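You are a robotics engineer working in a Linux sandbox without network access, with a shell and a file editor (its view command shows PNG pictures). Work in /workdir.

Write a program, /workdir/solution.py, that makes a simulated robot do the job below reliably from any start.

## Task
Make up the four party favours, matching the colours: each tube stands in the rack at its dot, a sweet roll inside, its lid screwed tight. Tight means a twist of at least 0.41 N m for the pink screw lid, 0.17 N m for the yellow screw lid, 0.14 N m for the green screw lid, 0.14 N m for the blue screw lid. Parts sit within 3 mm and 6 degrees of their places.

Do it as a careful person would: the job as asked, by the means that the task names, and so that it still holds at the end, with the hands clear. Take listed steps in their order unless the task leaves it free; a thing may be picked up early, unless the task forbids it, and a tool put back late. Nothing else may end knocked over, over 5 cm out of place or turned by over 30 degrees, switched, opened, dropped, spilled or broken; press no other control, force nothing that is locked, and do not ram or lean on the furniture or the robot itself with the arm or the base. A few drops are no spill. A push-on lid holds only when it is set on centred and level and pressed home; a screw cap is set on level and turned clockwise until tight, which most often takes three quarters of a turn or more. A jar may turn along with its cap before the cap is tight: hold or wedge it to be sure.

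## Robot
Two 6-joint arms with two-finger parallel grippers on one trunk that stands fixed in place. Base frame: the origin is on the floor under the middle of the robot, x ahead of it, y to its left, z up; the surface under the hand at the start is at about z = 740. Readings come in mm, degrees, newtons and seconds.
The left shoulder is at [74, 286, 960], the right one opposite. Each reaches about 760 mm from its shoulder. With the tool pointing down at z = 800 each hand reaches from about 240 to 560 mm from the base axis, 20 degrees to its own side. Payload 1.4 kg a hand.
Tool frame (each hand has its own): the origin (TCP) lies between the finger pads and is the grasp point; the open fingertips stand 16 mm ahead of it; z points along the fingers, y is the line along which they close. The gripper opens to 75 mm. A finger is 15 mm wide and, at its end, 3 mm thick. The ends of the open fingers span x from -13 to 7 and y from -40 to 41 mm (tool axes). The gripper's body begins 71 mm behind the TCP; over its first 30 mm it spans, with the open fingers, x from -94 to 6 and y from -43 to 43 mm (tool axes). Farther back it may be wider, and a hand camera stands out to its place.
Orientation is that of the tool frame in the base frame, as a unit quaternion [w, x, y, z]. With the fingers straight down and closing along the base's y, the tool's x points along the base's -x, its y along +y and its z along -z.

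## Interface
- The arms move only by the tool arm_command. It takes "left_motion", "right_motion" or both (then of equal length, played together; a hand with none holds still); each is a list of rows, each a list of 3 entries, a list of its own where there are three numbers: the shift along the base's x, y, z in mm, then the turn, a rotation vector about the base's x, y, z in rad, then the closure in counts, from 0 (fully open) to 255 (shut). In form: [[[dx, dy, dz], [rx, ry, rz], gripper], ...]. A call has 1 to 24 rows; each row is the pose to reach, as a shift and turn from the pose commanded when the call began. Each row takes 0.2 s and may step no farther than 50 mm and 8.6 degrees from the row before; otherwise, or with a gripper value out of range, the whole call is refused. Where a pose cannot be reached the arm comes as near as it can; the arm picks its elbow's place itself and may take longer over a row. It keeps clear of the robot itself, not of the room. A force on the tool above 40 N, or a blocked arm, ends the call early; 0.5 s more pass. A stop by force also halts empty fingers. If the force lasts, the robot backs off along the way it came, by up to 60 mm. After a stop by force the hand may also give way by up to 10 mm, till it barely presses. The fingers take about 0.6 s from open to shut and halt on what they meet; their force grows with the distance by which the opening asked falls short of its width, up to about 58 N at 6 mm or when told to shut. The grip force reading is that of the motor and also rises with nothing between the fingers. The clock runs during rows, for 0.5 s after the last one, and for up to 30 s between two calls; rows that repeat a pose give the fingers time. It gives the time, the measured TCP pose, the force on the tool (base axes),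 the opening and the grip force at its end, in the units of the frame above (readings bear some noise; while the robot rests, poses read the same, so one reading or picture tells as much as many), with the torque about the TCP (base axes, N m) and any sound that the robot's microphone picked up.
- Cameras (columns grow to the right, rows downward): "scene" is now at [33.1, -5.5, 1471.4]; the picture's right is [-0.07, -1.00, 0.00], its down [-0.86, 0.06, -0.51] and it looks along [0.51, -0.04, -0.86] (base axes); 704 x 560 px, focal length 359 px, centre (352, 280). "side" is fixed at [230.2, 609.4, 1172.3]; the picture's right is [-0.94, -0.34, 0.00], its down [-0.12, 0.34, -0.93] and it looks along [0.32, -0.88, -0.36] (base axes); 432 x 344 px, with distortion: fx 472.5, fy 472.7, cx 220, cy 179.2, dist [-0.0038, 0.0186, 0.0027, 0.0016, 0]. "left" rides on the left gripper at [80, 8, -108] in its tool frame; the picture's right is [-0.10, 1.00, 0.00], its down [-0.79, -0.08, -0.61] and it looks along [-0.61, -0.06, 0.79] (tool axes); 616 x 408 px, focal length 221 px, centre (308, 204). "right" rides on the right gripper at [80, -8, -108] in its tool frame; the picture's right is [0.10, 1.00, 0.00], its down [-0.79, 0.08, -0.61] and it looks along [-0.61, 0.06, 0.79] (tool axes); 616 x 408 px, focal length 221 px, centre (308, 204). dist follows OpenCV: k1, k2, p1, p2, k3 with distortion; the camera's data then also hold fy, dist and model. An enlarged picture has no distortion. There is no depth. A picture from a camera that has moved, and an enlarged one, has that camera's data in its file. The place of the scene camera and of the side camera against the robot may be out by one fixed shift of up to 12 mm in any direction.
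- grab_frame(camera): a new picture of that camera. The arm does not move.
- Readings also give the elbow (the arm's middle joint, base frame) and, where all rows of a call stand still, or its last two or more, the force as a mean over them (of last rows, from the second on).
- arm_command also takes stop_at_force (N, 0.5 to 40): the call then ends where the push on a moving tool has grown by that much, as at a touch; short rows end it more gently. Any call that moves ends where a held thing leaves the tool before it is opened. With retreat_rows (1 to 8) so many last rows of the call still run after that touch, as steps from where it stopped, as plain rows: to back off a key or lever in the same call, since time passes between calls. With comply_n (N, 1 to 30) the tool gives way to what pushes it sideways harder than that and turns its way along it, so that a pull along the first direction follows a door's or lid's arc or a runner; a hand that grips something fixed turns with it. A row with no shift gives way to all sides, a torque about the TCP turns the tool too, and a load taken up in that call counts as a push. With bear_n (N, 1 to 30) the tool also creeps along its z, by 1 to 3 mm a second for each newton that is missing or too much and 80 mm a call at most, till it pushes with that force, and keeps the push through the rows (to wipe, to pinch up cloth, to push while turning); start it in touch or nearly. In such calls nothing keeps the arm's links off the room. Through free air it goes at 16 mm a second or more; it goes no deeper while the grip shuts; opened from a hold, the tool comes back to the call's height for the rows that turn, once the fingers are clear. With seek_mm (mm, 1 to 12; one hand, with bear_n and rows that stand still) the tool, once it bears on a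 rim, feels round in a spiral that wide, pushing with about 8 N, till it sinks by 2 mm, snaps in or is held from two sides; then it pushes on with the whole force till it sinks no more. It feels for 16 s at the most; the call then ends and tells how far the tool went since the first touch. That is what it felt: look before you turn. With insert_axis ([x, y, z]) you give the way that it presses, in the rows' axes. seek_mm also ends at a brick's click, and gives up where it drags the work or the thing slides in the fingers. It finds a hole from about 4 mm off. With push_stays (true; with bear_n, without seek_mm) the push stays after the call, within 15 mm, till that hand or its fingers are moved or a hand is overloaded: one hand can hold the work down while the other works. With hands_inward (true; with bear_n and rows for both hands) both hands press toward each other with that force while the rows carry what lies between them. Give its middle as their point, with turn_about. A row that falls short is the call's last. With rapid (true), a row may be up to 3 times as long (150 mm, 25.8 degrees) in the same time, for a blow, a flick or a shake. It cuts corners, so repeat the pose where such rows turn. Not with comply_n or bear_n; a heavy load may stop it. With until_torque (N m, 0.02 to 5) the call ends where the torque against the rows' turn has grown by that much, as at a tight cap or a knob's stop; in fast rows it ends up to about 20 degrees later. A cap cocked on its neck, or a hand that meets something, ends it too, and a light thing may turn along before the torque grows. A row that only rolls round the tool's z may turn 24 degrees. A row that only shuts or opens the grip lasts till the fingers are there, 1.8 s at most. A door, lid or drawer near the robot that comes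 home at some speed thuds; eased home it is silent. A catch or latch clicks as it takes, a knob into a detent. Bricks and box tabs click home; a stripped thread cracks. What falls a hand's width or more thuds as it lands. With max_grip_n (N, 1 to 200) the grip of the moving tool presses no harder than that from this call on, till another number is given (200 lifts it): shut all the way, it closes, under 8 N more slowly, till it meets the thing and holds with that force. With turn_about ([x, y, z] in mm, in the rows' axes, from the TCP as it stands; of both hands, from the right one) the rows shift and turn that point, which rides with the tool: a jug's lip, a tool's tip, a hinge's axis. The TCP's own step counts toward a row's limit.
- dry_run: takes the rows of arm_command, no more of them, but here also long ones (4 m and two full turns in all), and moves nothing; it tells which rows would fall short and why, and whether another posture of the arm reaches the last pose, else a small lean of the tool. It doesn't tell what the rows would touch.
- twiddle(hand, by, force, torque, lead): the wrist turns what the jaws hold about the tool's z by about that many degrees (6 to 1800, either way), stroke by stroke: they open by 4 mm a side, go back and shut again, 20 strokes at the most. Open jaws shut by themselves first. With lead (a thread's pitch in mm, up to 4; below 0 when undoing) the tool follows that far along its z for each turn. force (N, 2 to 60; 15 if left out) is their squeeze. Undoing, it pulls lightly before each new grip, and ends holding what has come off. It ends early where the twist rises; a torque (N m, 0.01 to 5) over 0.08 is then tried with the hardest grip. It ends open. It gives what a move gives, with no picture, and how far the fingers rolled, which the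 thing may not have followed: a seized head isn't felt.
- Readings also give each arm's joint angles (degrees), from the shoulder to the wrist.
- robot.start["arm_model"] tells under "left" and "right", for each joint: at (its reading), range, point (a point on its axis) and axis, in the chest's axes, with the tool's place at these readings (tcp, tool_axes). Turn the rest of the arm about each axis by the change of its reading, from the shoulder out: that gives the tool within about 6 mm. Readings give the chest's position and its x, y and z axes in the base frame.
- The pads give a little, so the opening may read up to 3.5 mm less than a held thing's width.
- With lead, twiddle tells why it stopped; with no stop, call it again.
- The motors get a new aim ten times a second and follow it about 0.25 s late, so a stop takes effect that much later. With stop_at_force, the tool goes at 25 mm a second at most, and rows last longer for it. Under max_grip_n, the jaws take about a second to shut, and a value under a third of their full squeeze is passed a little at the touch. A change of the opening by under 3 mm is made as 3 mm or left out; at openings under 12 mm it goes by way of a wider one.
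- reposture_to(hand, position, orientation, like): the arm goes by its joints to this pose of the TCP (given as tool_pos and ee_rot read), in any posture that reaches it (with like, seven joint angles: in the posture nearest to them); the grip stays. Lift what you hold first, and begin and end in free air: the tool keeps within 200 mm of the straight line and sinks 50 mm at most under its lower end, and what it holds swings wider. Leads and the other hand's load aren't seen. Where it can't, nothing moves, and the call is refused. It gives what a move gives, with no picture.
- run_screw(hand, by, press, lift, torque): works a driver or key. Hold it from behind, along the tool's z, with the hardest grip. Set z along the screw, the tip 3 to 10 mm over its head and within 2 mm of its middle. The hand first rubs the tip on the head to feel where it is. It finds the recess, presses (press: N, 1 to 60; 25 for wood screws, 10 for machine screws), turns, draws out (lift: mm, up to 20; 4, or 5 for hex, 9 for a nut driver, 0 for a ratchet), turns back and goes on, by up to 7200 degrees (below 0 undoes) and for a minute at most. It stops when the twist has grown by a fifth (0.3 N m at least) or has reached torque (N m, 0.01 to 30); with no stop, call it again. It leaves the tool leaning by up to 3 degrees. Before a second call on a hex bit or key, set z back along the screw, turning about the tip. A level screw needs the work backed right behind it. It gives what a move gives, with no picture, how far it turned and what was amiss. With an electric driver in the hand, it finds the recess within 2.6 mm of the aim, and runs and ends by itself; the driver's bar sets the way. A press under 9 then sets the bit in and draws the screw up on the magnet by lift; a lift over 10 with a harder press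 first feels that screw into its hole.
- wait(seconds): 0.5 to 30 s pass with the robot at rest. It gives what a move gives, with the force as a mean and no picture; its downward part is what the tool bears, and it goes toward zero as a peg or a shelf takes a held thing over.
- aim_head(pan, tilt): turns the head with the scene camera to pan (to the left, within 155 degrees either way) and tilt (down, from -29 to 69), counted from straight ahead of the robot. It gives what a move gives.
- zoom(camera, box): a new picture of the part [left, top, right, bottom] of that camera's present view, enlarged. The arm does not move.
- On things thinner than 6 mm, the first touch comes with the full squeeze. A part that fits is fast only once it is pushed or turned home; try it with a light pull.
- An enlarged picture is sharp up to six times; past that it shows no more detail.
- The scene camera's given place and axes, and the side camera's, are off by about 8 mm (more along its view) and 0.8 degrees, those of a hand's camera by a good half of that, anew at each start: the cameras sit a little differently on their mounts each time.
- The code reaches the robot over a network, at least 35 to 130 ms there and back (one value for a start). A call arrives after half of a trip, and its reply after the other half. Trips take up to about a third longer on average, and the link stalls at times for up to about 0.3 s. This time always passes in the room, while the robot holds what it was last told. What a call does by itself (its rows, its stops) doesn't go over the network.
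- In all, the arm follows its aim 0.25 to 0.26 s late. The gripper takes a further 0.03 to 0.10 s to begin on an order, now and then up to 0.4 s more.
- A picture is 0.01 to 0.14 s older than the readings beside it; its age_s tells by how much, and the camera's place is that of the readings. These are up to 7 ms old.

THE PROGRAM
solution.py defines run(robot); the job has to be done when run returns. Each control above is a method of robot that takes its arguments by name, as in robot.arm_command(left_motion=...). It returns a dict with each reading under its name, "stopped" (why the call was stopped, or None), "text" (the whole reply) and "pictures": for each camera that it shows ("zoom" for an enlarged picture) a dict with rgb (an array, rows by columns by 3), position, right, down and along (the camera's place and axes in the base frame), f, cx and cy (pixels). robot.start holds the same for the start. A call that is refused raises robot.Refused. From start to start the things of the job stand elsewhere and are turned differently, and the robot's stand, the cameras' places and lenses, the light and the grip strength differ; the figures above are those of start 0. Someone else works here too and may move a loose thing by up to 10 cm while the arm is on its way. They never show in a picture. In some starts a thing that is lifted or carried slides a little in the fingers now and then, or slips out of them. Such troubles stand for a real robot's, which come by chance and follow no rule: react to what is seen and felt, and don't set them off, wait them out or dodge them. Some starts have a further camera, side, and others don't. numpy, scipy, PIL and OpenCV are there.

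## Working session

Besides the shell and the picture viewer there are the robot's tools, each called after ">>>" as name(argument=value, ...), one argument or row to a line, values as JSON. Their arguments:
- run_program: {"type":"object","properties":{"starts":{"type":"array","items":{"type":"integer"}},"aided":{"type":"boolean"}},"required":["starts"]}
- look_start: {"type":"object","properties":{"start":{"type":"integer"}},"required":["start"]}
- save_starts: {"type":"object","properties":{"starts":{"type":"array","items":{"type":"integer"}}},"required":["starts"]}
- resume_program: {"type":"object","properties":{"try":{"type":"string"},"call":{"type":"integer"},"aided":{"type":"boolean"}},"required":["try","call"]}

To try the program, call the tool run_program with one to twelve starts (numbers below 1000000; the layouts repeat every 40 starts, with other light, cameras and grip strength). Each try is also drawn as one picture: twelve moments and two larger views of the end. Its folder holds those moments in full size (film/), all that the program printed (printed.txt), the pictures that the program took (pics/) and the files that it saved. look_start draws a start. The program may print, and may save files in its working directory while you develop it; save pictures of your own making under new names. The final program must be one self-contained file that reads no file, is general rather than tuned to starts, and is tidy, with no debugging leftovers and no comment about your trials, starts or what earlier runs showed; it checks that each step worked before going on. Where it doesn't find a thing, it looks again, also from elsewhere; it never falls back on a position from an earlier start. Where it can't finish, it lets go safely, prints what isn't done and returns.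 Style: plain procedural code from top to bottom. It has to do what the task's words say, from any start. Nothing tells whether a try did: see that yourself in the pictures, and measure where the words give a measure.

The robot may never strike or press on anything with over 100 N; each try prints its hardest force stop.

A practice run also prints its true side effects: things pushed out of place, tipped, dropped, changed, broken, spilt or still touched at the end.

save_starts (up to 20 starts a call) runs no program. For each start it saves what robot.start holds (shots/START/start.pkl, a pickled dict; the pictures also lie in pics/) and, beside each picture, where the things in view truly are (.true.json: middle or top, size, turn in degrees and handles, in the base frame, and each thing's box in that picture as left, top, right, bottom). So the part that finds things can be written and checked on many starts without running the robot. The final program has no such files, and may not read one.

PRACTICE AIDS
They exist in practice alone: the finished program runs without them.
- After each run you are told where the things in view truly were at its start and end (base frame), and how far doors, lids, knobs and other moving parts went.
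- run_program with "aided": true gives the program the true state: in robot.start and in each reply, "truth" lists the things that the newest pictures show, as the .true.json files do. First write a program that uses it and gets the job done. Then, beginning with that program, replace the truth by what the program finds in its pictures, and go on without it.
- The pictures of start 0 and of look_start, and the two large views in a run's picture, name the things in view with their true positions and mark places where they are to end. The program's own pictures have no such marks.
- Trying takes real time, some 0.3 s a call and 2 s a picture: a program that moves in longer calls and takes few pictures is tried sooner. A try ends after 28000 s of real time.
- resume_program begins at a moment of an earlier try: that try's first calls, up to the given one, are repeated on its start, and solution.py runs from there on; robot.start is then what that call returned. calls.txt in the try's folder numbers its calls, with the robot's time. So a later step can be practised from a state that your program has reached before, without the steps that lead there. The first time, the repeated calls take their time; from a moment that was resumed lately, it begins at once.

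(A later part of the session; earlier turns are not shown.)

>>> run_program(
  starts=[2000,2001,2002,2003,2004,2005,2014,2015,2016,2017,2018,2020],
)

```text
start 2000: the program ran to its end; ended at 1301 s after 848 calls; force stops 0; side effects: none; picture: runs/033_start2000/film.png
truly, at the start (base frame, mm): brown favour rack middle [595.0, -96.0, 757.0], turned 91.0 degrees; pink banded tube middle [327.0, 106.0, 785.0], turned 101.0 degrees; pink sweet roll middle [605.0, -267.0, 778.0], turned 60.0 degrees; yellow banded tube middle [477.0, 143.0, 785.0], turned 129.0 degrees; yellow sweet roll middle [310.0, -232.0, 778.0], turned 10.0 degrees; green banded tube middle [342.0, 38.0, 785.0], turned 70.0 degrees; green sweet roll middle [514.0, -242.0, 778.0], turned 5.0 degrees; blue banded tube middle [459.0, -10.0, 785.0], turned 56.0 degrees; blue sweet roll middle [460.0, -240.0, 778.0], turned 9.0 degrees; pink screw lid middle [478.0, -166.0, 749.0], turned -42.0 degrees; yellow screw lid middle [404.0, -166.0, 749.0], turned -87.0 degrees; green screw lid middle [400.0, -228.0, 749.0], turned 175.0 degrees; blue screw lid middle [352.0, -48.0, 749.0], turned -69.0 degrees; pink soap box middle [358.0, 210.0, 756.0], turned -90.0 degrees; blue yo-yo box middle [343.0, 305.0, 758.0], turned -90.0 degrees; green crayon box middle [463.0, 275.0, 753.0], turned -90.0 degrees
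truly, at the end (base frame, mm): brown favour rack middle [595.0, -96.0, 757.0], turned 91.0 degrees; pink banded tube middle [597.0, -196.0, 793.0], turned -32.0 degrees; pink sweet roll middle [597.0, -193.0, 790.0], turned -15.0 degrees; yellow banded tube middle [596.0, -130.0, 793.0], turned 3.0 degrees; yellow sweet roll middle [595.0, -127.0, 790.0], turned -34.0 degrees; green banded tube middle [595.0, -64.0, 793.0], turned -33.0 degrees; green sweet roll middle [594.0, -61.0, 790.0], turned -88.0 degrees; blue banded tube middle [593.0, 2.0, 793.0], turned -16.0 degrees; blue sweet roll middle [595.0, 4.0, 790.0], turned -37.0 degrees; pink screw lid middle [597.0, -196.0, 832.0], turned 147.0 degrees; yellow screw lid middle [596.0, -130.0, 832.0], turned 3.0 degrees; green screw lid middle [595.0, -64.0, 832.0], turned -180.0 degrees; blue screw lid middle [593.0, 2.0, 832.0], turned 39.0 degrees; brown shipping box back bottom flap middle [347.0, 485.0, 751.0], turned to 0.0 degrees (shut 90.0, open 0.0); brown shipping box right bottom flap middle [351.0, 455.0, 744.0], turned to -0.0 degrees (shut 90.0, open 0.0); blue yo-yo box middle [343.0, 305.0, 758.0], turned -90.0 degrees
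truly, parts that move: brown shipping box back bottom flap turns from 90 (shut) to 0 (open) degrees: 0 at the start, 0 to 0 on the way, 0 at the end; brown shipping box right bottom flap turns from 90 (shut) to 0 (open) degrees: -0 at the start, -0 to -0 on the way, -0 at the end
All four favours are tight and stand in the rack.

start 2001: the program ran to its end; ended at 1304 s after 838 calls; force stops 0; side effects: none; picture: runs/033_start2001/film.png
truly, at the start (base frame, mm): brown favour rack middle [599.0, 26.0, 757.0], turned -93.0 degrees; pink banded tube middle [436.0, 135.0, 785.0], turned -132.0 degrees; pink sweet roll middle [490.0, -190.0, 778.0], turned 39.0 degrees; yellow banded tube middle [513.0, 204.0, 785.0], turned 59.0 degrees; yellow sweet roll middle [462.0, -138.0, 778.0], turned 130.0 degrees; green banded tube middle [374.0, 108.0, 785.0], turned 104.0 degrees; green sweet roll middle [519.0, -124.0, 778.0], turned -105.0 degrees; blue banded tube middle [506.0, 128.0, 785.0], turned -15.0 degrees; blue sweet roll middle [353.0, -142.0, 778.0], turned 118.0 degrees; pink screw lid middle [493.0, -40.0, 749.0], turned -84.0 degrees; yellow screw lid middle [444.0, 39.0, 749.0], turned -68.0 degrees; green screw lid middle [419.0, -37.0, 749.0], turned -145.0 degrees; blue screw lid middle [351.0, 24.0, 749.0], turned -102.0 degrees; blue yo-yo box middle [393.0, 405.0, 758.0], turned -90.0 degrees; brown shipping box right bottom flap middle [401.0, 555.0, 744.0], turned to -0.0 degrees (shut 90.0, open 0.0); brown shipping box back bottom flap middle [397.0, 585.0, 751.0], turned to 0.0 degrees (shut 90.0, open 0.0)
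truly, at the end (base frame, mm): brown favour rack middle [599.0, 26.0, 757.0], turned -93.0 degrees; pink banded tube middle [603.0, 124.0, 793.0], turned 156.0 degrees; pink sweet roll middle [604.0, 127.0, 790.0], turned 47.0 degrees; yellow banded tube middle [600.0, 58.0, 793.0], turned -54.0 degrees; yellow sweet roll middle [602.0, 60.0, 790.0], turned 152.0 degrees; green banded tube middle [597.0, -7.0, 793.0], turned 59.0 degrees; green sweet roll middle [599.0, -5.0, 790.0], turned -144.0 degrees; blue banded tube middle [595.0, -74.0, 793.0], turned -106.0 degrees; blue sweet roll middle [594.0, -71.0, 790.0], turned 52.0 degrees; pink screw lid middle [603.0, 124.0, 832.0], turned 44.0 degrees; yellow screw lid middle [600.0, 58.0, 832.0], turned 6.0 degrees; green screw lid middle [597.0, -7.0, 832.0], turned 2.0 degrees; blue screw lid middle [595.0, -74.0, 832.0], turned -13.0 degrees; blue yo-yo box middle [393.0, 405.0, 758.0], turned -90.0 degrees; pink soap box middle [408.0, 310.0, 756.0], turned -90.0 degrees; brown shipping box back bottom flap middle [397.0, 585.0, 751.0], turned to 0.0 degrees (shut 90.0, open 0.0)
truly, parts that move: brown shipping box right bottom flap turns from 90 (shut) to 0 (open) degrees: -0 at the start, -0 to -0 on the way, -0 at the end; brown shipping box back bottom flap turns from 90 (shut) to 0 (open) degrees: 0 at the start, 0 to 0 on the way, 0 at the end
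it slipped out of the fingers; looking again
All four favours are tight and stand in the rack.

start 2002: the program ran to its end; ended at 1276 s after 834 calls; force stops 0; side effects: none; picture: runs/033_start2002/film.png
truly, at the start (base frame, mm): brown favour rack middle [626.0, 9.0, 757.0], turned -87.0 degrees; pink banded tube middle [407.0, 84.0, 785.0], turned 22.0 degrees; pink sweet roll middle [429.0, -165.0, 778.0], turned 171.0 degrees; yellow banded tube middle [609.0, 235.0, 785.0], turned 101.0 degrees; yellow sweet roll middle [365.0, -176.0, 778.0], turned 23.0 degrees; green banded tube middle [518.0, 164.0, 785.0], turned 109.0 degrees; green sweet roll middle [426.0, -33.0, 778.0], turned 141.0 degrees; blue banded tube middle [483.0, 92.0, 785.0], turned -85.0 degrees; blue sweet roll middle [328.0, -118.0, 778.0], turned -165.0 degrees; pink screw lid middle [546.0, 5.0, 749.0], turned -1.0 degrees; yellow screw lid middle [478.0, -32.0, 749.0], turned -88.0 degrees; green screw lid middle [353.0, -46.0, 749.0], turned 118.0 degrees; blue screw lid middle [419.0, 155.0, 749.0], turned -88.0 degrees; pink soap box middle [408.0, 310.0, 756.0], turned -90.0 degrees; yellow ribbon spool middle [500.0, -592.0, 771.0], turned 176.0 degrees; blue ribbon spool middle [500.0, -646.0, 771.0], turned 176.0 degrees
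truly, at the end (base frame, mm): brown favour rack middle [626.0, 9.0, 757.0], turned -87.0 degrees; pink banded tube middle [623.0, 107.0, 793.0], turned -41.0 degrees; pink sweet roll middle [624.0, 110.0, 790.0], turned 112.0 degrees; yellow banded tube middle [625.0, 41.0, 793.0], turned 0.0 degrees; yellow sweet roll middle [624.0, 44.0, 790.0], turned -38.0 degrees; green banded tube middle [629.0, -24.0, 793.0], turned 11.0 degrees; green sweet roll middle [627.0, -22.0, 790.0], turned 82.0 degrees; blue banded tube middle [631.0, -90.0, 793.0], turned -180.0 degrees; blue sweet roll middle [631.0, -88.0, 790.0], turned 135.0 degrees; pink screw lid middle [623.0, 107.0, 832.0], turned 100.0 degrees; yellow screw lid middle [625.0, 41.0, 832.0], turned 29.0 degrees; green screw lid middle [629.0, -24.0, 832.0], turned 177.0 degrees; blue screw lid middle [631.0, -90.0, 832.0], turned -3.0 degrees; blue yo-yo box middle [393.0, 405.0, 758.0], turned -90.0 degrees; pink soap box middle [408.0, 310.0, 756.0], turned -90.0 degrees; brown shipping box right bottom flap middle [401.0, 555.0, 744.0], turned to -0.0 degrees (shut 90.0, open 0.0)
truly, parts that move: brown shipping box right bottom flap turns from 90 (shut) to 0 (open) degrees: -0 at the start, -0 to -0 on the way, -0 at the end
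All four favours are tight and stand in the rack.

start 2003: the program ran to its end; ended at 1291 s after 871 calls; force stops 0; side effects: none; picture: runs/033_start2003/film.png
truly, at the start (base frame, mm): brown favour rack middle [596.0, -64.0, 757.0], turned -99.0 degrees; pink banded tube middle [326.0, 77.0, 785.0], turned 119.0 degrees; pink sweet roll middle [540.0, -235.0, 778.0], turned 94.0 degrees; yellow banded tube middle [440.0, 141.0, 785.0], turned -55.0 degrees; yellow sweet roll middle [397.0, -173.0, 778.0], turned 159.0 degrees; green banded tube middle [307.0, 178.0, 785.0], turned 50.0 degrees; green sweet roll middle [504.0, -194.0, 778.0], turned -20.0 degrees; blue banded tube middle [405.0, 82.0, 785.0], turned -82.0 degrees; blue sweet roll middle [372.0, -220.0, 778.0], turned -177.0 degrees; pink screw lid middle [487.0, -126.0, 749.0], turned -1.0 degrees; yellow screw lid middle [483.0, 36.0, 749.0], turned -36.0 degrees; green screw lid middle [342.0, -102.0, 749.0], turned 173.0 degrees; blue screw lid middle [472.0, -39.0, 749.0], turned 174.0 degrees; pink soap box middle [358.0, 260.0, 756.0], turned -90.0 degrees; blue yo-yo box middle [343.0, 355.0, 758.0], turned -90.0 degrees; green crayon box middle [463.0, 325.0, 753.0], turned -90.0 degrees
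truly, at the end (base frame, mm): brown favour rack middle [596.0, -64.0, 757.0], turned -99.0 degrees; pink banded tube middle [610.0, 34.0, 793.0], turned 43.0 degrees; pink sweet roll middle [610.0, 36.0, 790.0], turned 76.0 degrees; yellow banded tube middle [600.0, -32.0, 793.0], turned -118.0 degrees; yellow sweet roll middle [602.0, -30.0, 790.0], turned -176.0 degrees; green banded tube middle [591.0, -97.0, 793.0], turned -56.0 degrees; green sweet roll middle [591.0, -94.0, 790.0], turned -85.0 degrees; blue banded tube middle [581.0, -162.0, 793.0], turned 163.0 degrees; blue sweet roll middle [580.0, -160.0, 790.0], turned 107.0 degrees; pink screw lid middle [610.0, 34.0, 832.0], turned 23.0 degrees; yellow screw lid middle [600.0, -32.0, 832.0], turned 82.0 degrees; green screw lid middle [591.0, -97.0, 832.0], turned -91.0 degrees; blue screw lid middle [581.0, -162.0, 832.0], turned -109.0 degrees; blue yo-yo box middle [343.0, 355.0, 758.0], turned -90.0 degrees; brown shipping box right bottom flap middle [351.0, 505.0, 744.0], turned to -0.0 degrees (shut 90.0, open 0.0); brown shipping box back bottom flap middle [347.0, 535.0, 751.0], turned to 0.0 degrees (shut 90.0, open 0.0)
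truly, parts that move: brown shipping box right bottom flap turns from 90 (shut) to 0 (open) degrees: -0 at the start, -0 to -0 on the way, -0 at the end; brown shipping box back bottom flap turns from 90 (shut) to 0 (open) degrees: 0 at the start, 0 to 0 on the way, 0 at the end
All four favours are tight and stand in the rack.

start 2004: the program ran to its end; ended at 1211 s after 785 calls; force stops 0; side effects: none; picture: runs/033_start2004/film.png
truly, at the start (base frame, mm): brown favour rack middle [578.0, -31.0, 757.0], turned -83.0 degrees; pink banded tube middle [350.0, 137.0, 785.0], turned 176.0 degrees; pink sweet roll middle [362.0, -89.0, 778.0], turned 0.0 degrees; yellow banded tube middle [509.0, 255.0, 785.0], turned -119.0 degrees; yellow sweet roll middle [337.0, -173.0, 778.0], turned -37.0 degrees; green banded tube middle [444.0, 285.0, 785.0], turned 135.0 degrees; green sweet roll middle [454.0, -207.0, 778.0], turned -176.0 degrees; blue banded tube middle [338.0, -9.0, 785.0], turned 66.0 degrees; blue sweet roll middle [499.0, -115.0, 778.0], turned -95.0 degrees; pink screw lid middle [437.0, -122.0, 749.0], turned -18.0 degrees; yellow screw lid middle [470.0, 38.0, 749.0], turned -68.0 degrees; green screw lid middle [289.0, -83.0, 749.0], turned 116.0 degrees; blue screw lid middle [319.0, 65.0, 749.0], turned -83.0 degrees; pink soap box middle [358.0, 310.0, 756.0], turned -90.0 degrees; blue yo-yo box middle [343.0, 405.0, 758.0], turned -90.0 degrees; green crayon box middle [463.0, 375.0, 753.0], turned -90.0 degrees
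truly, at the end (base frame, mm): brown favour rack middle [578.0, -31.0, 757.0], turned -83.0 degrees; pink banded tube middle [566.0, 67.0, 793.0], turned 97.0 degrees; pink sweet roll middle [567.0, 69.0, 790.0], turned -55.0 degrees; yellow banded tube middle [575.0, 1.0, 793.0], turned 116.0 degrees; yellow sweet roll middle [573.0, 3.0, 790.0], turned -93.0 degrees; green banded tube middle [583.0, -64.0, 793.0], turned -35.0 degrees; green sweet roll middle [582.0, -62.0, 790.0], turned 138.0 degrees; blue banded tube middle [591.0, -130.0, 793.0], turned -12.0 degrees; blue sweet roll middle [591.0, -127.0, 790.0], turned -143.0 degrees; pink screw lid middle [566.0, 67.0, 832.0], turned 150.0 degrees; yellow screw lid middle [575.0, 1.0, 832.0], turned 59.0 degrees; green screw lid middle [583.0, -64.0, 832.0], turned -150.0 degrees; blue screw lid middle [591.0, -130.0, 832.0], turned 7.0 degrees; blue yo-yo box middle [343.0, 405.0, 758.0], turned -90.0 degrees; pink soap box middle [358.0, 310.0, 756.0], turned -90.0 degrees; brown shipping box right bottom flap middle [351.0, 555.0, 744.0], turned to -0.0 degrees (shut 90.0, open 0.0)
truly, parts that move: brown shipping box right bottom flap turns from 90 (shut) to 0 (open) degrees: -0 at the start, -0 to -0 on the way, -0 at the end
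All four favours are tight and stand in the rack.

start 2005: the program ran to its end; ended at 1237 s after 785 calls; force stops 0; side effects: none; picture: runs/033_start2005/film.png
truly, at the start (base frame, mm): brown favour rack middle [565.0, -96.0, 757.0], turned -75.0 degrees; pink banded tube middle [344.0, 70.0, 785.0], turned -104.0 degrees; pink sweet roll middle [463.0, -261.0, 778.0], turned 0.0 degrees; yellow banded tube middle [373.0, 158.0, 785.0], turned -39.0 degrees; yellow sweet roll middle [345.0, -173.0, 778.0], turned 21.0 degrees; green banded tube middle [300.0, 136.0, 785.0], turned -146.0 degrees; green sweet roll middle [428.0, -176.0, 778.0], turned 147.0 degrees; blue banded tube middle [498.0, 100.0, 785.0], turned 44.0 degrees; blue sweet roll middle [295.0, -167.0, 778.0], turned 125.0 degrees; pink screw lid middle [444.0, -123.0, 749.0], turned -96.0 degrees; yellow screw lid middle [456.0, -49.0, 749.0], turned 97.0 degrees; green screw lid middle [448.0, 32.0, 749.0], turned -104.0 degrees; blue screw lid middle [315.0, -44.0, 749.0], turned 86.0 degrees; pink soap box middle [358.0, 260.0, 756.0], turned -90.0 degrees; blue yo-yo box middle [343.0, 355.0, 758.0], turned -90.0 degrees; green crayon box middle [463.0, 325.0, 753.0], turned -90.0 degrees
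truly, at the end (base frame, mm): brown favour rack middle [565.0, -96.0, 757.0], turned -75.0 degrees; pink banded tube middle [540.0, -1.0, 793.0], turned 166.0 degrees; pink sweet roll middle [540.0, 2.0, 790.0], turned 41.0 degrees; yellow banded tube middle [558.0, -65.0, 793.0], turned -114.0 degrees; yellow sweet roll middle [557.0, -62.0, 790.0], turned -9.0 degrees; green banded tube middle [575.0, -128.0, 793.0], turned 139.0 degrees; green sweet roll middle [573.0, -126.0, 790.0], turned 120.0 degrees; blue banded tube middle [591.0, -193.0, 793.0], turned -87.0 degrees; blue sweet roll middle [590.0, -190.0, 790.0], turned 43.0 degrees; pink screw lid middle [540.0, -1.0, 832.0], turned -120.0 degrees; yellow screw lid middle [558.0, -65.0, 832.0], turned -119.0 degrees; green screw lid middle [575.0, -128.0, 832.0], turned 25.0 degrees; blue screw lid middle [591.0, -193.0, 832.0], turned 172.0 degrees; blue yo-yo box middle [343.0, 355.0, 758.0], turned -90.0 degrees; brown shipping box right bottom flap middle [351.0, 505.0, 744.0], turned to -0.0 degrees (shut 90.0, open 0.0); brown shipping box back bottom flap middle [347.0, 535.0, 751.0], turned to 0.0 degrees (shut 90.0, open 0.0)
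truly, parts that move: brown shipping box right bottom flap turns from 90 (shut) to 0 (open) degrees: -0 at the start, -0 to -0 on the way, -0 at the end; brown shipping box back bottom flap turns from 90 (shut) to 0 (open) degrees: 0 at the start, 0 to 0 on the way, 0 at the end
All four favours are tight and stand in the rack.

start 2014: the program ran to its end; ended at 1235 s after 777 calls; force stops 0; side effects: none; picture: runs/033_start2014/film.png
truly, at the start (base frame, mm): brown favour rack middle [566.0, -47.0, 757.0], turned -93.0 degrees; pink banded tube middle [303.0, -2.0, 785.0], turned 153.0 degrees; pink sweet roll middle [403.0, -245.0, 778.0], turned 49.0 degrees; yellow banded tube middle [487.0, 124.0, 785.0], turned 177.0 degrees; yellow sweet roll middle [338.0, -168.0, 778.0], turned 173.0 degrees; green banded tube middle [276.0, 131.0, 785.0], turned 90.0 degrees; green sweet roll middle [444.0, -177.0, 778.0], turned 20.0 degrees; blue banded tube middle [411.0, 118.0, 785.0], turned 130.0 degrees; blue sweet roll middle [300.0, -237.0, 778.0], turned 168.0 degrees; pink screw lid middle [452.0, -112.0, 749.0], turned -62.0 degrees; yellow screw lid middle [452.0, 14.0, 749.0], turned -113.0 degrees; green screw lid middle [344.0, -103.0, 749.0], turned -113.0 degrees; blue screw lid middle [381.0, 39.0, 749.0], turned 173.0 degrees; blue yo-yo box middle [343.0, 355.0, 758.0], turned -90.0 degrees; brown shipping box right bottom flap middle [351.0, 505.0, 744.0], turned to -0.0 degrees (shut 90.0, open 0.0); brown shipping box back bottom flap middle [347.0, 535.0, 751.0], turned to 0.0 degrees (shut 90.0, open 0.0)
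truly, at the end (base frame, mm): brown favour rack middle [566.0, -47.0, 757.0], turned -93.0 degrees; pink banded tube middle [570.0, 51.0, 793.0], turned 97.0 degrees; pink sweet roll middle [570.0, 54.0, 790.0], turned 32.0 degrees; yellow banded tube middle [568.0, -14.0, 793.0], turned 143.0 degrees; yellow sweet roll middle [567.0, -12.0, 790.0], turned -177.0 degrees; green banded tube middle [565.0, -80.0, 793.0], turned 4.0 degrees; green sweet roll middle [563.0, -79.0, 790.0], turned -29.0 degrees; blue banded tube middle [562.0, -146.0, 793.0], turned 57.0 degrees; blue sweet roll middle [561.0, -144.0, 790.0], turned 104.0 degrees; pink screw lid middle [570.0, 51.0, 832.0], turned 82.0 degrees; yellow screw lid middle [568.0, -14.0, 832.0], turned 58.0 degrees; green screw lid middle [565.0, -80.0, 832.0], turned 5.0 degrees; blue screw lid middle [562.0, -146.0, 832.0], turned -56.0 degrees; blue yo-yo box middle [343.0, 355.0, 758.0], turned -90.0 degrees; brown shipping box back bottom flap middle [347.0, 535.0, 751.0], turned to 0.0 degrees (shut 90.0, open 0.0); pink soap box middle [358.0, 260.0, 756.0], turned -90.0 degrees
truly, parts that move: brown shipping box right bottom flap turns from 90 (shut) to 0 (open) degrees: -0 at the start, -0 to -0 on the way, -0 at the end; brown shipping box back bottom flap turns from 90 (shut) to 0 (open) degrees: 0 at the start, 0 to 0 on the way, 0 at the end
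All four favours are tight and stand in the rack.

start 2015: the program ran to its end; ended at 1416 s after 905 calls; force stops 0; side effects: none; picture: runs/033_start2015/film.png
truly, at the start (base frame, mm): brown favour rack middle [627.0, -52.0, 757.0], turned 86.0 degrees; pink banded tube middle [465.0, -94.0, 785.0], turned 0.0 degrees; pink sweet roll middle [580.0, -266.0, 778.0], turned 84.0 degrees; yellow banded tube middle [554.0, 157.0, 785.0], turned -84.0 degrees; yellow sweet roll middle [323.0, -310.0, 778.0], turned 5.0 degrees; green banded tube middle [371.0, 16.0, 785.0], turned 15.0 degrees; green sweet roll middle [472.0, -228.0, 778.0], turned -75.0 degrees; blue banded tube middle [502.0, 68.0, 785.0], turned -119.0 degrees; blue sweet roll middle [481.0, -294.0, 778.0], turned -39.0 degrees; pink screw lid middle [444.0, -154.0, 749.0], turned -97.0 degrees; yellow screw lid middle [536.0, -69.0, 749.0], turned 171.0 degrees; green screw lid middle [343.0, -172.0, 749.0], turned 12.0 degrees; blue screw lid middle [443.0, -32.0, 749.0], turned -120.0 degrees; pink soap box middle [408.0, 210.0, 756.0], turned -90.0 degrees; blue yo-yo box middle [393.0, 305.0, 758.0], turned -90.0 degrees; green crayon box middle [513.0, 275.0, 753.0], turned -90.0 degrees
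truly, at the end (base frame, mm): brown favour rack middle [627.0, -52.0, 757.0], turned 86.0 degrees; pink banded tube middle [622.0, -151.0, 793.0], turned -88.0 degrees; pink sweet roll middle [621.0, -149.0, 790.0], turned 24.0 degrees; yellow banded tube middle [625.0, -85.0, 793.0], turned 123.0 degrees; yellow sweet roll middle [624.0, -83.0, 790.0], turned -26.0 degrees; green banded tube middle [629.0, -19.0, 793.0], turned -76.0 degrees; green sweet roll middle [632.0, -19.0, 790.0], turned -127.0 degrees; blue banded tube middle [634.0, 46.0, 793.0], turned 144.0 degrees; blue sweet roll middle [635.0, 49.0, 790.0], turned -73.0 degrees; pink screw lid middle [622.0, -151.0, 832.0], turned 17.0 degrees; yellow screw lid middle [625.0, -85.0, 832.0], turned -113.0 degrees; green screw lid middle [629.0, -19.0, 832.0], turned 88.0 degrees; blue screw lid middle [634.0, 46.0, 832.0], turned 12.0 degrees; brown shipping box back bottom flap middle [397.0, 485.0, 751.0], turned to 0.0 degrees (shut 90.0, open 0.0); brown shipping box right bottom flap middle [401.0, 455.0, 744.0], turned to -0.0 degrees (shut 90.0, open 0.0); blue yo-yo box middle [393.0, 305.0, 758.0], turned -90.0 degrees
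truly, parts that move: brown shipping box back bottom flap turns from 90 (shut) to 0 (open) degrees: 0 at the start, 0 to 0 on the way, 0 at the end; brown shipping box right bottom flap turns from 90 (shut) to 0 (open) degrees: -0 at the start, -0 to -0 on the way, -0 at the end
All four favours are tight and stand in the rack.

start 2016: the program ran to its end; ended at 1249 s after 795 calls; force stops 0; side effects: none; picture: runs/033_start2016/film.png
truly, at the start (base frame, mm): brown favour rack middle [628.0, -157.0, 757.0], turned -94.0 degrees; pink banded tube middle [382.0, 78.0, 785.0], turned 104.0 degrees; pink sweet roll middle [416.0, -301.0, 778.0], turned 50.0 degrees; yellow banded tube middle [580.0, 24.0, 785.0], turned -112.0 degrees; yellow sweet roll middle [337.0, -298.0, 778.0], turned 95.0 degrees; green banded tube middle [357.0, -58.0, 785.0], turned 165.0 degrees; green sweet roll middle [415.0, -233.0, 778.0], turned -36.0 degrees; blue banded tube middle [464.0, 35.0, 785.0], turned 63.0 degrees; blue sweet roll middle [464.0, -283.0, 778.0], turned -7.0 degrees; pink screw lid middle [534.0, -213.0, 749.0], turned -107.0 degrees; yellow screw lid middle [472.0, -122.0, 749.0], turned 61.0 degrees; green screw lid middle [342.0, -224.0, 749.0], turned 170.0 degrees; blue screw lid middle [397.0, -135.0, 749.0], turned 116.0 degrees; pink soap box middle [408.0, 160.0, 756.0], turned -90.0 degrees; blue yo-yo box middle [393.0, 255.0, 758.0], turned -90.0 degrees; green crayon box middle [513.0, 225.0, 753.0], turned -90.0 degrees
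truly, at the end (base frame, mm): brown favour rack middle [628.0, -157.0, 757.0], turned -94.0 degrees; pink banded tube middle [635.0, -59.0, 793.0], turned -2.0 degrees; pink sweet roll middle [635.0, -56.0, 790.0], turned 7.0 degrees; yellow banded tube middle [631.0, -125.0, 793.0], turned 166.0 degrees; yellow sweet roll middle [630.0, -122.0, 790.0], turned 74.0 degrees; green banded tube middle [627.0, -191.0, 793.0], turned 97.0 degrees; green sweet roll middle [627.0, -188.0, 790.0], turned -80.0 degrees; blue banded tube middle [622.0, -256.0, 793.0], turned -29.0 degrees; blue sweet roll middle [622.0, -254.0, 790.0], turned -42.0 degrees; pink screw lid middle [635.0, -59.0, 832.0], turned 35.0 degrees; yellow screw lid middle [631.0, -125.0, 832.0], turned 160.0 degrees; green screw lid middle [627.0, -191.0, 832.0], turned -53.0 degrees; blue screw lid middle [622.0, -256.0, 832.0], turned -119.0 degrees; brown shipping box back bottom flap middle [397.0, 435.0, 751.0], turned to 0.0 degrees (shut 90.0, open 0.0); brown shipping box right bottom flap middle [401.0, 405.0, 744.0], turned to -0.0 degrees (shut 90.0, open 0.0); blue yo-yo box middle [393.0, 255.0, 758.0], turned -90.0 degrees
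truly, parts that move: brown shipping box right bottom flap turns from 90 (shut) to 0 (open) degrees: -0 at the start, -0 to -0 on the way, -0 at the end; brown shipping box back bottom flap turns from 90 (shut) to 0 (open) degrees: 0 at the start, 0 to 0 on the way, 0 at the end
All four favours are tight and stand in the rack.

start 2017: the program ran to its end; ended at 1353 s after 885 calls; force stops 0; side effects: none; picture: runs/033_start2017/film.png
truly, at the start (base frame, mm): brown favour rack middle [626.0, 4.0, 757.0], turned -80.0 degrees; pink banded tube middle [421.0, 150.0, 785.0], turned -80.0 degrees; pink sweet roll middle [515.0, -170.0, 778.0], turned -79.0 degrees; yellow banded tube middle [530.0, 191.0, 785.0], turned -102.0 degrees; yellow sweet roll middle [374.0, -156.0, 778.0], turned -95.0 degrees; green banded tube middle [390.0, 219.0, 785.0], turned -15.0 degrees; green sweet roll middle [493.0, -109.0, 778.0], turned 85.0 degrees; blue banded tube middle [416.0, 75.0, 785.0], turned -98.0 degrees; blue sweet roll middle [469.0, -159.0, 778.0], turned -53.0 degrees; pink screw lid middle [463.0, -50.0, 749.0], turned -89.0 degrees; yellow screw lid middle [478.0, 41.0, 749.0], turned -109.0 degrees; green screw lid middle [388.0, -86.0, 749.0], turned 48.0 degrees; blue screw lid middle [383.0, -12.0, 749.0], turned -43.0 degrees; blue yo-yo box middle [393.0, 405.0, 758.0], turned -90.0 degrees; brown shipping box right bottom flap middle [401.0, 555.0, 744.0], turned to -0.0 degrees (shut 90.0, open 0.0); brown shipping box back bottom flap middle [397.0, 585.0, 751.0], turned to 0.0 degrees (shut 90.0, open 0.0)
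truly, at the end (base frame, mm): brown favour rack middle [626.0, 4.0, 757.0], turned -80.0 degrees; pink banded tube middle [609.0, 101.0, 793.0], turned -180.0 degrees; pink sweet roll middle [610.0, 103.0, 790.0], turned -132.0 degrees; yellow banded tube middle [620.0, 36.0, 793.0], turned -170.0 degrees; yellow sweet roll middle [621.0, 39.0, 790.0], turned -114.0 degrees; green banded tube middle [633.0, -29.0, 793.0], turned -140.0 degrees; green sweet roll middle [632.0, -27.0, 790.0], turned 9.0 degrees; blue banded tube middle [644.0, -94.0, 793.0], turned 156.0 degrees; blue sweet roll middle [643.0, -92.0, 790.0], turned -125.0 degrees; pink screw lid middle [609.0, 101.0, 832.0], turned 23.0 degrees; yellow screw lid middle [620.0, 36.0, 832.0], turned -8.0 degrees; green screw lid middle [633.0, -29.0, 832.0], turned 140.0 degrees; blue screw lid middle [644.0, -94.0, 832.0], turned 55.0 degrees; blue yo-yo box middle [393.0, 405.0, 758.0], turned -90.0 degrees; pink soap box middle [408.0, 310.0, 756.0], turned -90.0 degrees; brown shipping box right bottom flap middle [401.0, 555.0, 744.0], turned to -0.0 degrees (shut 90.0, open 0.0)
truly, parts that move: brown shipping box right bottom flap turns from 90 (shut) to 0 (open) degrees: -0 at the start, -0 to -0 on the way, -0 at the end; brown shipping box back bottom flap turns from 90 (shut) to 0 (open) degrees: 0 at the start, 0 to 0 on the way, 0 at the end
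All four favours are tight and stand in the rack.

start 2018: the program ran to its end; ended at 1173 s after 764 calls; force stops 0; side effects: none; picture: runs/033_start2018/film.png
truly, at the start (base frame, mm): brown favour rack middle [513.0, 17.0, 757.0], turned -72.0 degrees; pink banded tube middle [276.0, 124.0, 785.0], turned -144.0 degrees; pink sweet roll middle [454.0, -149.0, 778.0], turned -173.0 degrees; yellow banded tube middle [461.0, 214.0, 785.0], turned -51.0 degrees; yellow sweet roll middle [226.0, -102.0, 778.0], turned 32.0 degrees; green banded tube middle [423.0, 279.0, 785.0], turned 100.0 degrees; green sweet roll middle [397.0, -107.0, 778.0], turned -172.0 degrees; blue banded tube middle [380.0, 103.0, 785.0], turned -106.0 degrees; blue sweet roll middle [323.0, -158.0, 778.0], turned 121.0 degrees; pink screw lid middle [390.0, -41.0, 749.0], turned 21.0 degrees; yellow screw lid middle [361.0, 42.0, 749.0], turned 93.0 degrees; green screw lid middle [294.0, -82.0, 749.0], turned -54.0 degrees; blue screw lid middle [269.0, 21.0, 749.0], turned -156.0 degrees; pink soap box middle [308.0, 310.0, 756.0], turned -90.0 degrees; blue yo-yo box middle [293.0, 405.0, 758.0], turned -90.0 degrees; green crayon box middle [413.0, 375.0, 753.0], turned -90.0 degrees
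truly, at the end (base frame, mm): brown favour rack middle [513.0, 17.0, 757.0], turned -72.0 degrees; pink banded tube middle [482.0, 111.0, 793.0], turned 149.0 degrees; pink sweet roll middle [483.0, 113.0, 790.0], turned 158.0 degrees; yellow banded tube middle [502.0, 48.0, 793.0], turned -147.0 degrees; yellow sweet roll middle [504.0, 50.0, 790.0], turned -53.0 degrees; green banded tube middle [523.0, -15.0, 793.0], turned -7.0 degrees; green sweet roll middle [524.0, -13.0, 790.0], turned 134.0 degrees; blue banded tube middle [544.0, -77.0, 793.0], turned -161.0 degrees; blue sweet roll middle [543.0, -75.0, 790.0], turned 88.0 degrees; pink screw lid middle [482.0, 111.0, 832.0], turned 141.0 degrees; yellow screw lid middle [502.0, 48.0, 832.0], turned -136.0 degrees; green screw lid middle [523.0, -15.0, 832.0], turned 92.0 degrees; blue screw lid middle [544.0, -77.0, 832.0], turned -7.0 degrees; blue yo-yo box middle [293.0, 405.0, 758.0], turned -90.0 degrees; pink soap box middle [308.0, 310.0, 756.0], turned -90.0 degrees; brown shipping box right bottom flap middle [301.0, 555.0, 744.0], turned to -0.0 degrees (shut 90.0, open 0.0)
truly, parts that move: brown shipping box right bottom flap turns from 90 (shut) to 0 (open) degrees: -0 at the start, -0 to -0 on the way, -0 at the end
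All four favours are tight and stand in the rack.

start 2020: the program ran to its end; ended at 1355 s after 875 calls; force stops 0; side effects: none; picture: runs/033_start2020/film.png
truly, at the start (base frame, mm): brown favour rack middle [677.0, -134.0, 757.0], turned -75.0 degrees; pink banded tube middle [472.0, 43.0, 785.0], turned 173.0 degrees; pink sweet roll middle [469.0, -221.0, 778.0], turned 149.0 degrees; yellow banded tube middle [572.0, 61.0, 785.0], turned 52.0 degrees; yellow sweet roll middle [527.0, -215.0, 778.0], turned 1.0 degrees; green banded tube middle [496.0, 141.0, 785.0], turned -39.0 degrees; green sweet roll middle [574.0, -223.0, 778.0], turned -119.0 degrees; blue banded tube middle [537.0, -19.0, 785.0], turned 177.0 degrees; blue sweet roll middle [413.0, -297.0, 778.0], turned 93.0 degrees; pink screw lid middle [552.0, -159.0, 749.0], turned -93.0 degrees; yellow screw lid middle [468.0, -56.0, 749.0], turned 161.0 degrees; green screw lid middle [407.0, -150.0, 749.0], turned 80.0 degrees; blue screw lid middle [388.0, 30.0, 749.0], turned 107.0 degrees; brown shipping box back bottom flap middle [447.0, 485.0, 751.0], turned to 0.0 degrees (shut 90.0, open 0.0); brown shipping box right bottom flap middle [451.0, 455.0, 744.0], turned to -0.0 degrees (shut 90.0, open 0.0); blue yo-yo box middle [443.0, 305.0, 758.0], turned -90.0 degrees
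truly, at the end (base frame, mm): brown favour rack middle [677.0, -134.0, 757.0], turned -75.0 degrees; pink banded tube middle [652.0, -39.0, 793.0], turned -10.0 degrees; pink sweet roll middle [651.0, -37.0, 790.0], turned -11.0 degrees; yellow banded tube middle [669.0, -103.0, 793.0], turned -23.0 degrees; yellow sweet roll middle [668.0, -100.0, 790.0], turned -35.0 degrees; green banded tube middle [686.0, -167.0, 793.0], turned 9.0 degrees; green sweet roll middle [685.0, -164.0, 790.0], turned -178.0 degrees; blue banded tube middle [702.0, -230.0, 793.0], turned 81.0 degrees; blue sweet roll middle [702.0, -228.0, 790.0], turned 47.0 degrees; pink screw lid middle [652.0, -39.0, 832.0], turned 10.0 degrees; yellow screw lid middle [669.0, -103.0, 832.0], turned -82.0 degrees; green screw lid middle [686.0, -167.0, 832.0], turned -111.0 degrees; blue screw lid middle [702.0, -230.0, 832.0], turned -145.0 degrees; brown shipping box back bottom flap middle [447.0, 485.0, 751.0], turned to 0.0 degrees (shut 90.0, open 0.0); blue yo-yo box middle [443.0, 305.0, 758.0], turned -90.0 degrees; brown shipping box back wall middle [533.0, 485.0, 751.0], turned to 178.0 degrees (shut 90.0, open 0.0)
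truly, parts that move: brown shipping box back bottom flap turns from 90 (shut) to 0 (open) degrees: 0 at the start, 0 to 0 on the way, 0 at the end; brown shipping box right bottom flap turns from 90 (shut) to 0 (open) degrees: -0 at the start, -0 to -0 on the way, -0 at the end; brown shipping box back wall turns from 90 (shut) to 0 (open) degrees: 178 at the start, 178 to 178 on the way, 178 at the end
All four favours are tight and stand in the rack.
```

```bash
cd /workdir; cp solution.py bak/solution_final2.py; cat > dev/end033.py <<'E'
import numpy as np
D={2000:((595,-96,91),[(597,-196,597,-193),(596,-130,595,-127),(595,-64,594,-61),(593,2,595,4)]),
2001:((599,26,-93),[(603,124,604,127),(600,58,602,60),(597,-7,599,-5),(595,-74,594,-71)]),
2002:((626,9,-87),[(623,107,624,110),(625,41,624,44),(629,-24,627,-22),(631,-90,631,-88)]),
2003:((596,-64,-99),[(610,34,610,36),(600,-32,602,-30),(591,-97,591,-94),(581,-162,580,-160)]),
2004:((578,-31,-83),[(566,67,567,69),(575,1,573,3),(583,-64,582,-62),(591,-130,591,-127)]),
2005:((565,-96,-75),[(540,-1,540,2),(558,-65,557,-62),(575,-128,573,-126),(591,-193,590,-190)]),
2014:((566,-47,-93),[(570,51,570,54),(568,-14,567,-12),(565,-80,563,-79),(562,-146,561,-144)]),
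2015:((627,-52,86),[(622,-151,621,-149),(625,-85,624,-83),(629,-19,632,-19),(634,46,635,49)]),
2016:((628,-157,-94),[(635,-59,635,-56),(631,-125,630,-122),(627,-191,627,-188),(622,-256,622,-254)]),
2017:((626,4,-80),[(609,101,610,103),(620,36,621,39),(633,-29,632,-27),(644,-94,643,-92)]),
2018:((513,17,-72),[(482,111,483,113),(502,48,504,50),(523,-15,524,-13),(544,-77,543,-75)]),
2020:((677,-134,-75),[(652,-39,651,-37),(669,-103,668,-100),(686,-167,685,-164),(702,-230,702,-228)])}
T,Ro=[],[]
for s,((x,y,a),P) in D.items():
    u=np.array([np.cos(np.radians(a)),np.sin(np.radians(a))]); H=[np.array([x,y])+k*u for k in (-99,-33,33,99)]
    t=[np.linalg.norm(p[:2]-h) for p,h in zip(np.array(P),H)]; r=[np.linalg.norm(p[2:]-h) for p,h in zip(np.array(P),H)]
    T+=t; Ro+=r; print(s,'tube',np.round(t,1),'roll',np.round(r,1))
print('tube max %.1f mean %.1f; roll max %.1f mean %.1f'%(max(T),np.mean(T),max(Ro),np.mean(Ro)))
E
python3 dev/end033.py; for d in runs/033*; do echo "$d: $(cat $d/printed.txt | tr '\n' '|')"; done; head -c 900 runs/033_start2001/calls.txt; grep -il "crack\|thud" runs/033*/calls.txt; ls runs/033_start2001/film; cmp solution.py runs/033_start2001/solution.py && echo same
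```

```text
2000 tube [1.1 1.1 1.1 1. ] roll [2.  2.1 2.  2. ]
2001 tube [1.5 1.2 0.3 1.6] roll [2.1 1.6 2.6 1.9]
2002 tube [2.3 1.2 1.3 0.2] roll [3.8 2.1 2.1 1.9]
2003 tube [1.5 1.3 0.4 0.5] roll [2.7 1.6 2.6 1.9]
2004 tube [0.3 1.3 1.  1.2] roll [2.  1.6 1.8 2.4]
2005 tube [0.9 1.8 1.5 1.4] roll [2.5 2.2 2.  1.7]
2014 tube [1.5 0.3 0.7 1.2] roll [2.4 2.2 1.6 1.9]
2015 tube [1.9 0.3 0.3 0.8] roll [2.  2.  2.7 2.5]
2016 tube [0.8 1.2 1.7 0.9] roll [2.2 2.1 2.3 2. ]
2017 tube [0.5 0.6 1.4 1. ] roll [1.9 2.6 1.5 1.5]
2018 tube [0.4 0.9 0.6 0.4] roll [1.9 2.  1.6 2.2]
2020 tube [0.9 1.  1.2 0.7] roll [1.4 2.2 2.  1.7]
tube max 2.3 mean 1.0; roll max 3.8 mean 2.1
runs/033_start2000: All four favours are tight and stand in the rack.|
runs/033_start2001: it slipped out of the fingers; looking again|All four favours are tight and stand in the rack.|
runs/033_start2002: All four favours are tight and stand in the rack.|
runs/033_start2003: All four favours are tight and stand in the rack.|
runs/033_start2004: All four favours are tight and stand in the rack.|
runs/033_start2005: All four favours are tight and stand in the rack.|
runs/033_start2014: All four favours are tight and stand in the rack.|
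runs/033_start2015: All four favours are tight and stand in the rack.|
runs/033_start2016: All four favours are tight and stand in the rack.|
runs/033_start2017: All four favours are tight and stand in the rack.|
runs/033_start2018: All four favours are tight and stand in the rack.|
runs/033_start2020: All four favours are tight and stand in the rack.|
1 1.0 s arm_command
2 4.0 s arm_command
3 4.0 s zoom
4 7.3 s arm_command
5 8.2 s arm_command
6 11.2 s arm_command
7 11.3 s zoom
8 14.5 s arm_command
9 15.8 s aim_head
10 15.8 s grab_frame
11 15.9 s zoom
12 16.0 s zoom
13 23.4 s arm_command
14 23.5 s zoom
15 23.6 s zoom
16 23.8 s zoom
17 25.9 s arm_command
18 25.9 s zoom
19 26.1 s zoom
20 26.2 s zoom
21 28.9 s arm_command
22 29.0 s zoom
23 29.1 s zoom
24 29.3 s zoom
25 33.2 s arm_command
26 36.2 s arm_command
27 36.2 s zoom
28 36.4 s zoom
29 36.5 s zoom
30 38.6 s arm_command
31 38.7 s zoom
32 38.8 s zoom
33 39.0 s zoom
34 41.6 s arm_command
35 41.7 s zoom
36 41.9 s zoom
37 42.0 s zoom
38 45.7 s arm_command
39 47.4 s arm_command
40 51.2 s arm_command
41 51.2 s zoom
42 52.3 s arm_command
43 52.4 s zoom
44 54.8 s arm_command
45 56.7 s arm_command
46 58.1 s arm_command
47 58.2 s zoom
48 60.9 s arm_command
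49 60.9 s zoom
50 62.0 s arm_command
00_0s.png
01_47s.png
02_84s.png
03_137s.png
04_199s.png
05_312s.png
06_431s.png
07_634s.png
08_743s.png
09_915s.png
10_1071s.png
11_1304s.png
same
```

```bash
cd /workdir; python3 - <<'E'
from PIL import Image, ImageDraw
import glob
ims=[]
for d in sorted(glob.glob('runs/033*')):
    im=Image.open(sorted(glob.glob(d+'/film/11_*'))[0]).convert('RGB'); size=im.size
    im=im.resize((480,int(480*im.height/im.width))); ImageDraw.Draw(im).text((5,im.height-14),d[-4:],fill=(255,0,0)); ims.append(im)
w,h=ims[0].size; M=Image.new('RGB',(4*w,3*h))
for k,im in enumerate(ims): M.paste(im,(k%4*w,k//4*h))
M.save('dev/ends033.png'); print(size,M.size)
E
```

```text
(640, 400) (1920, 900)
```

View /workdir/dev/ends033.png

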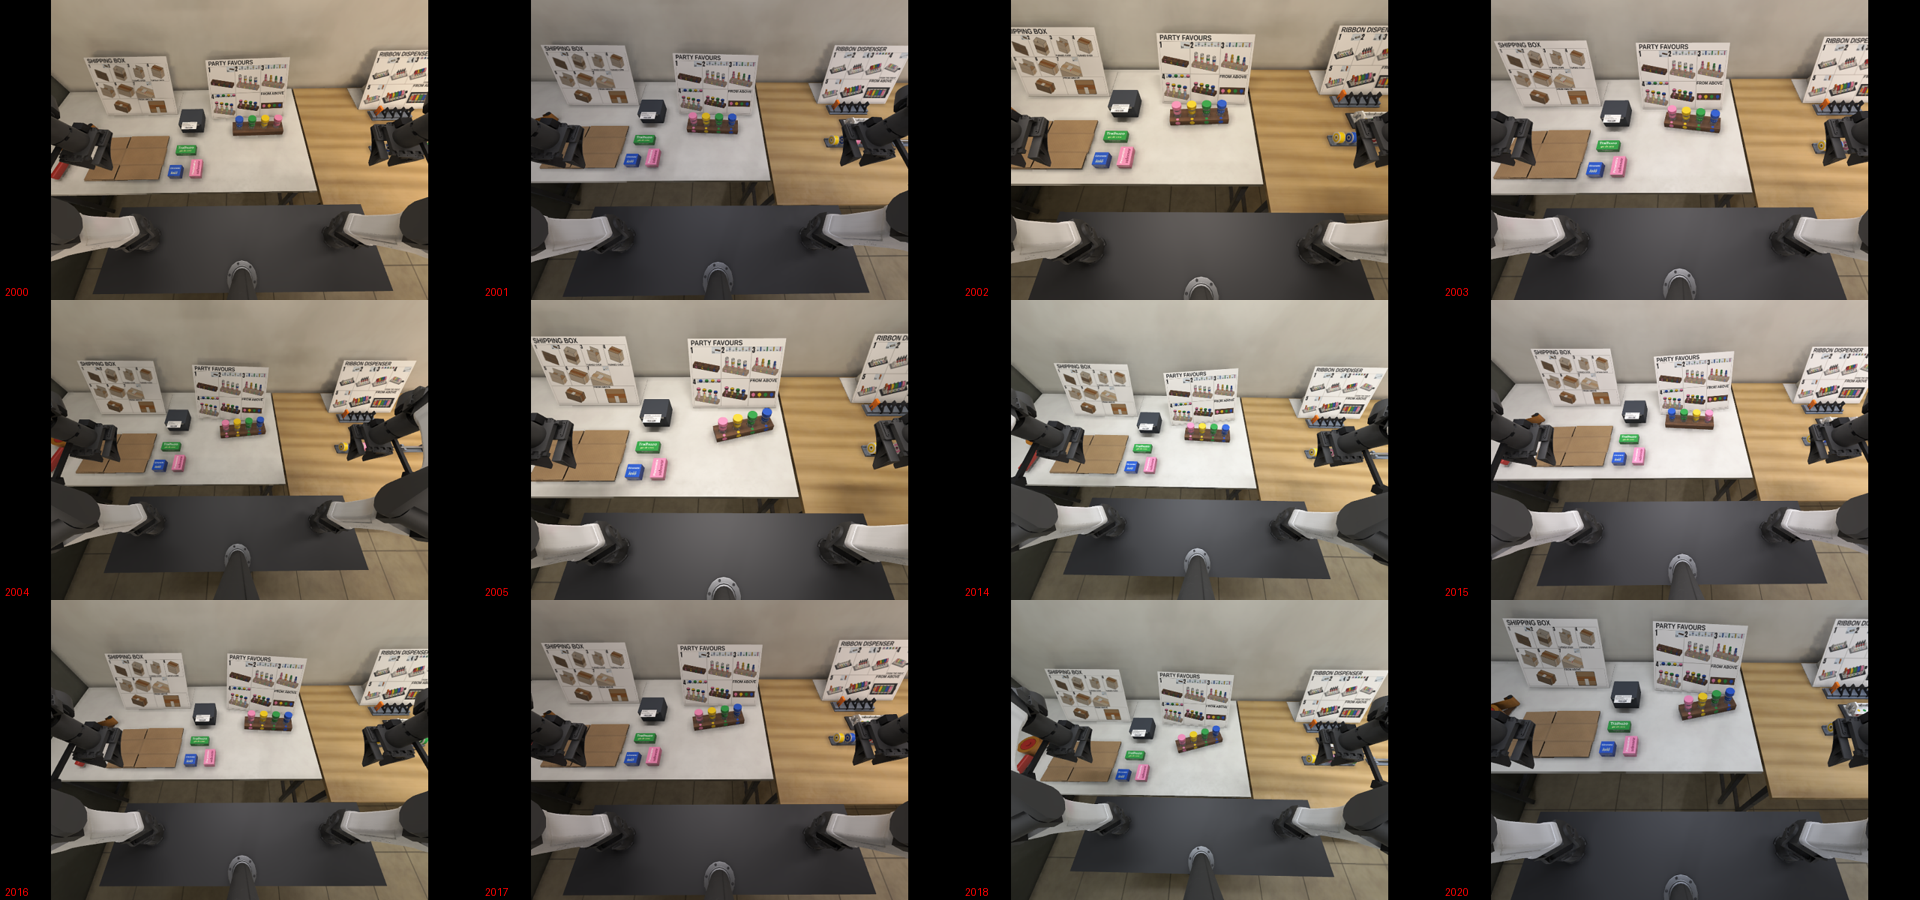

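View /workdir/runs/033_start2001/film.png

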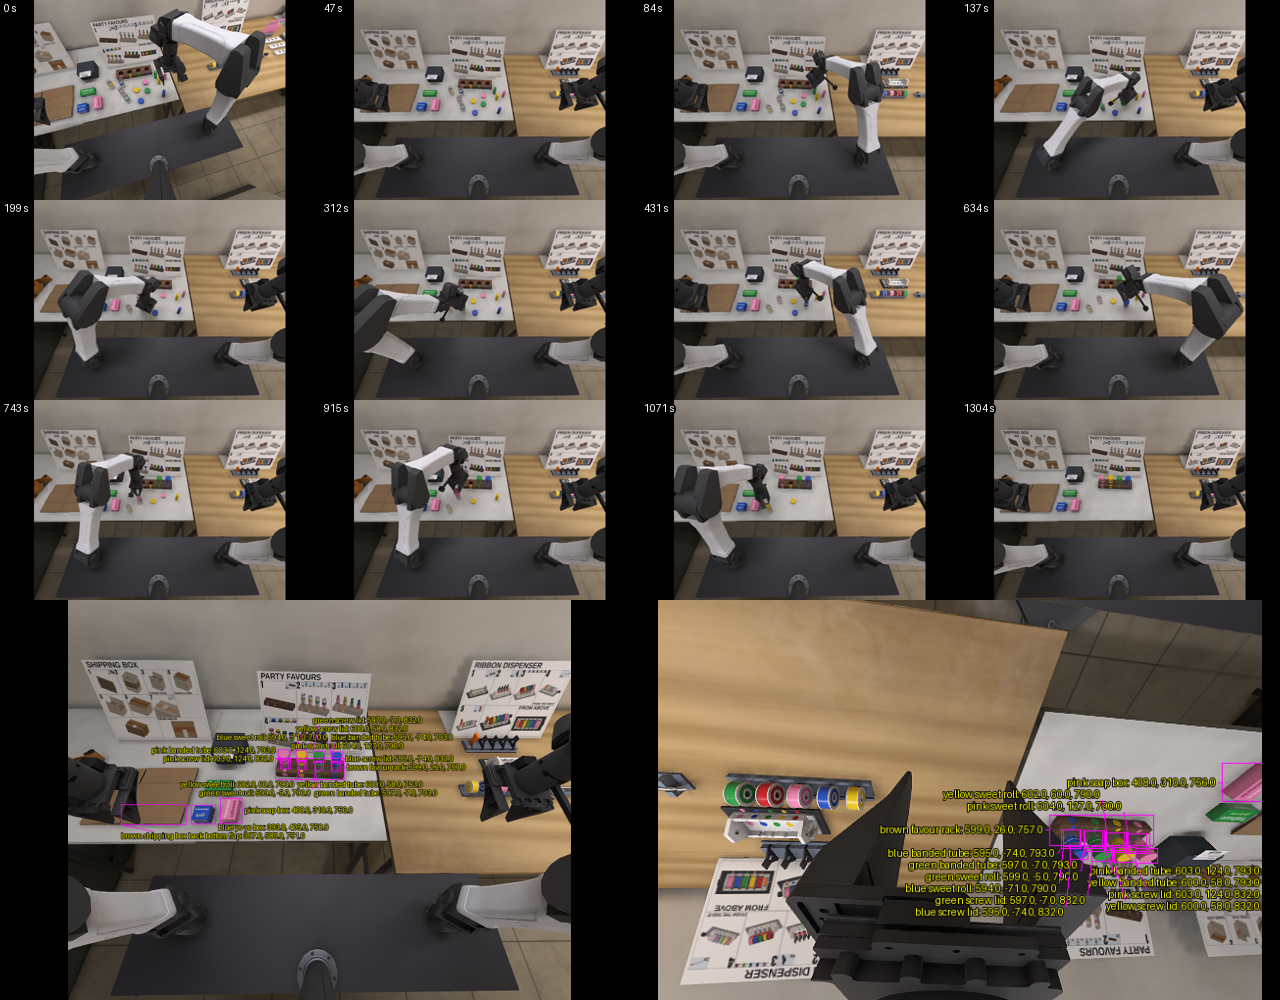

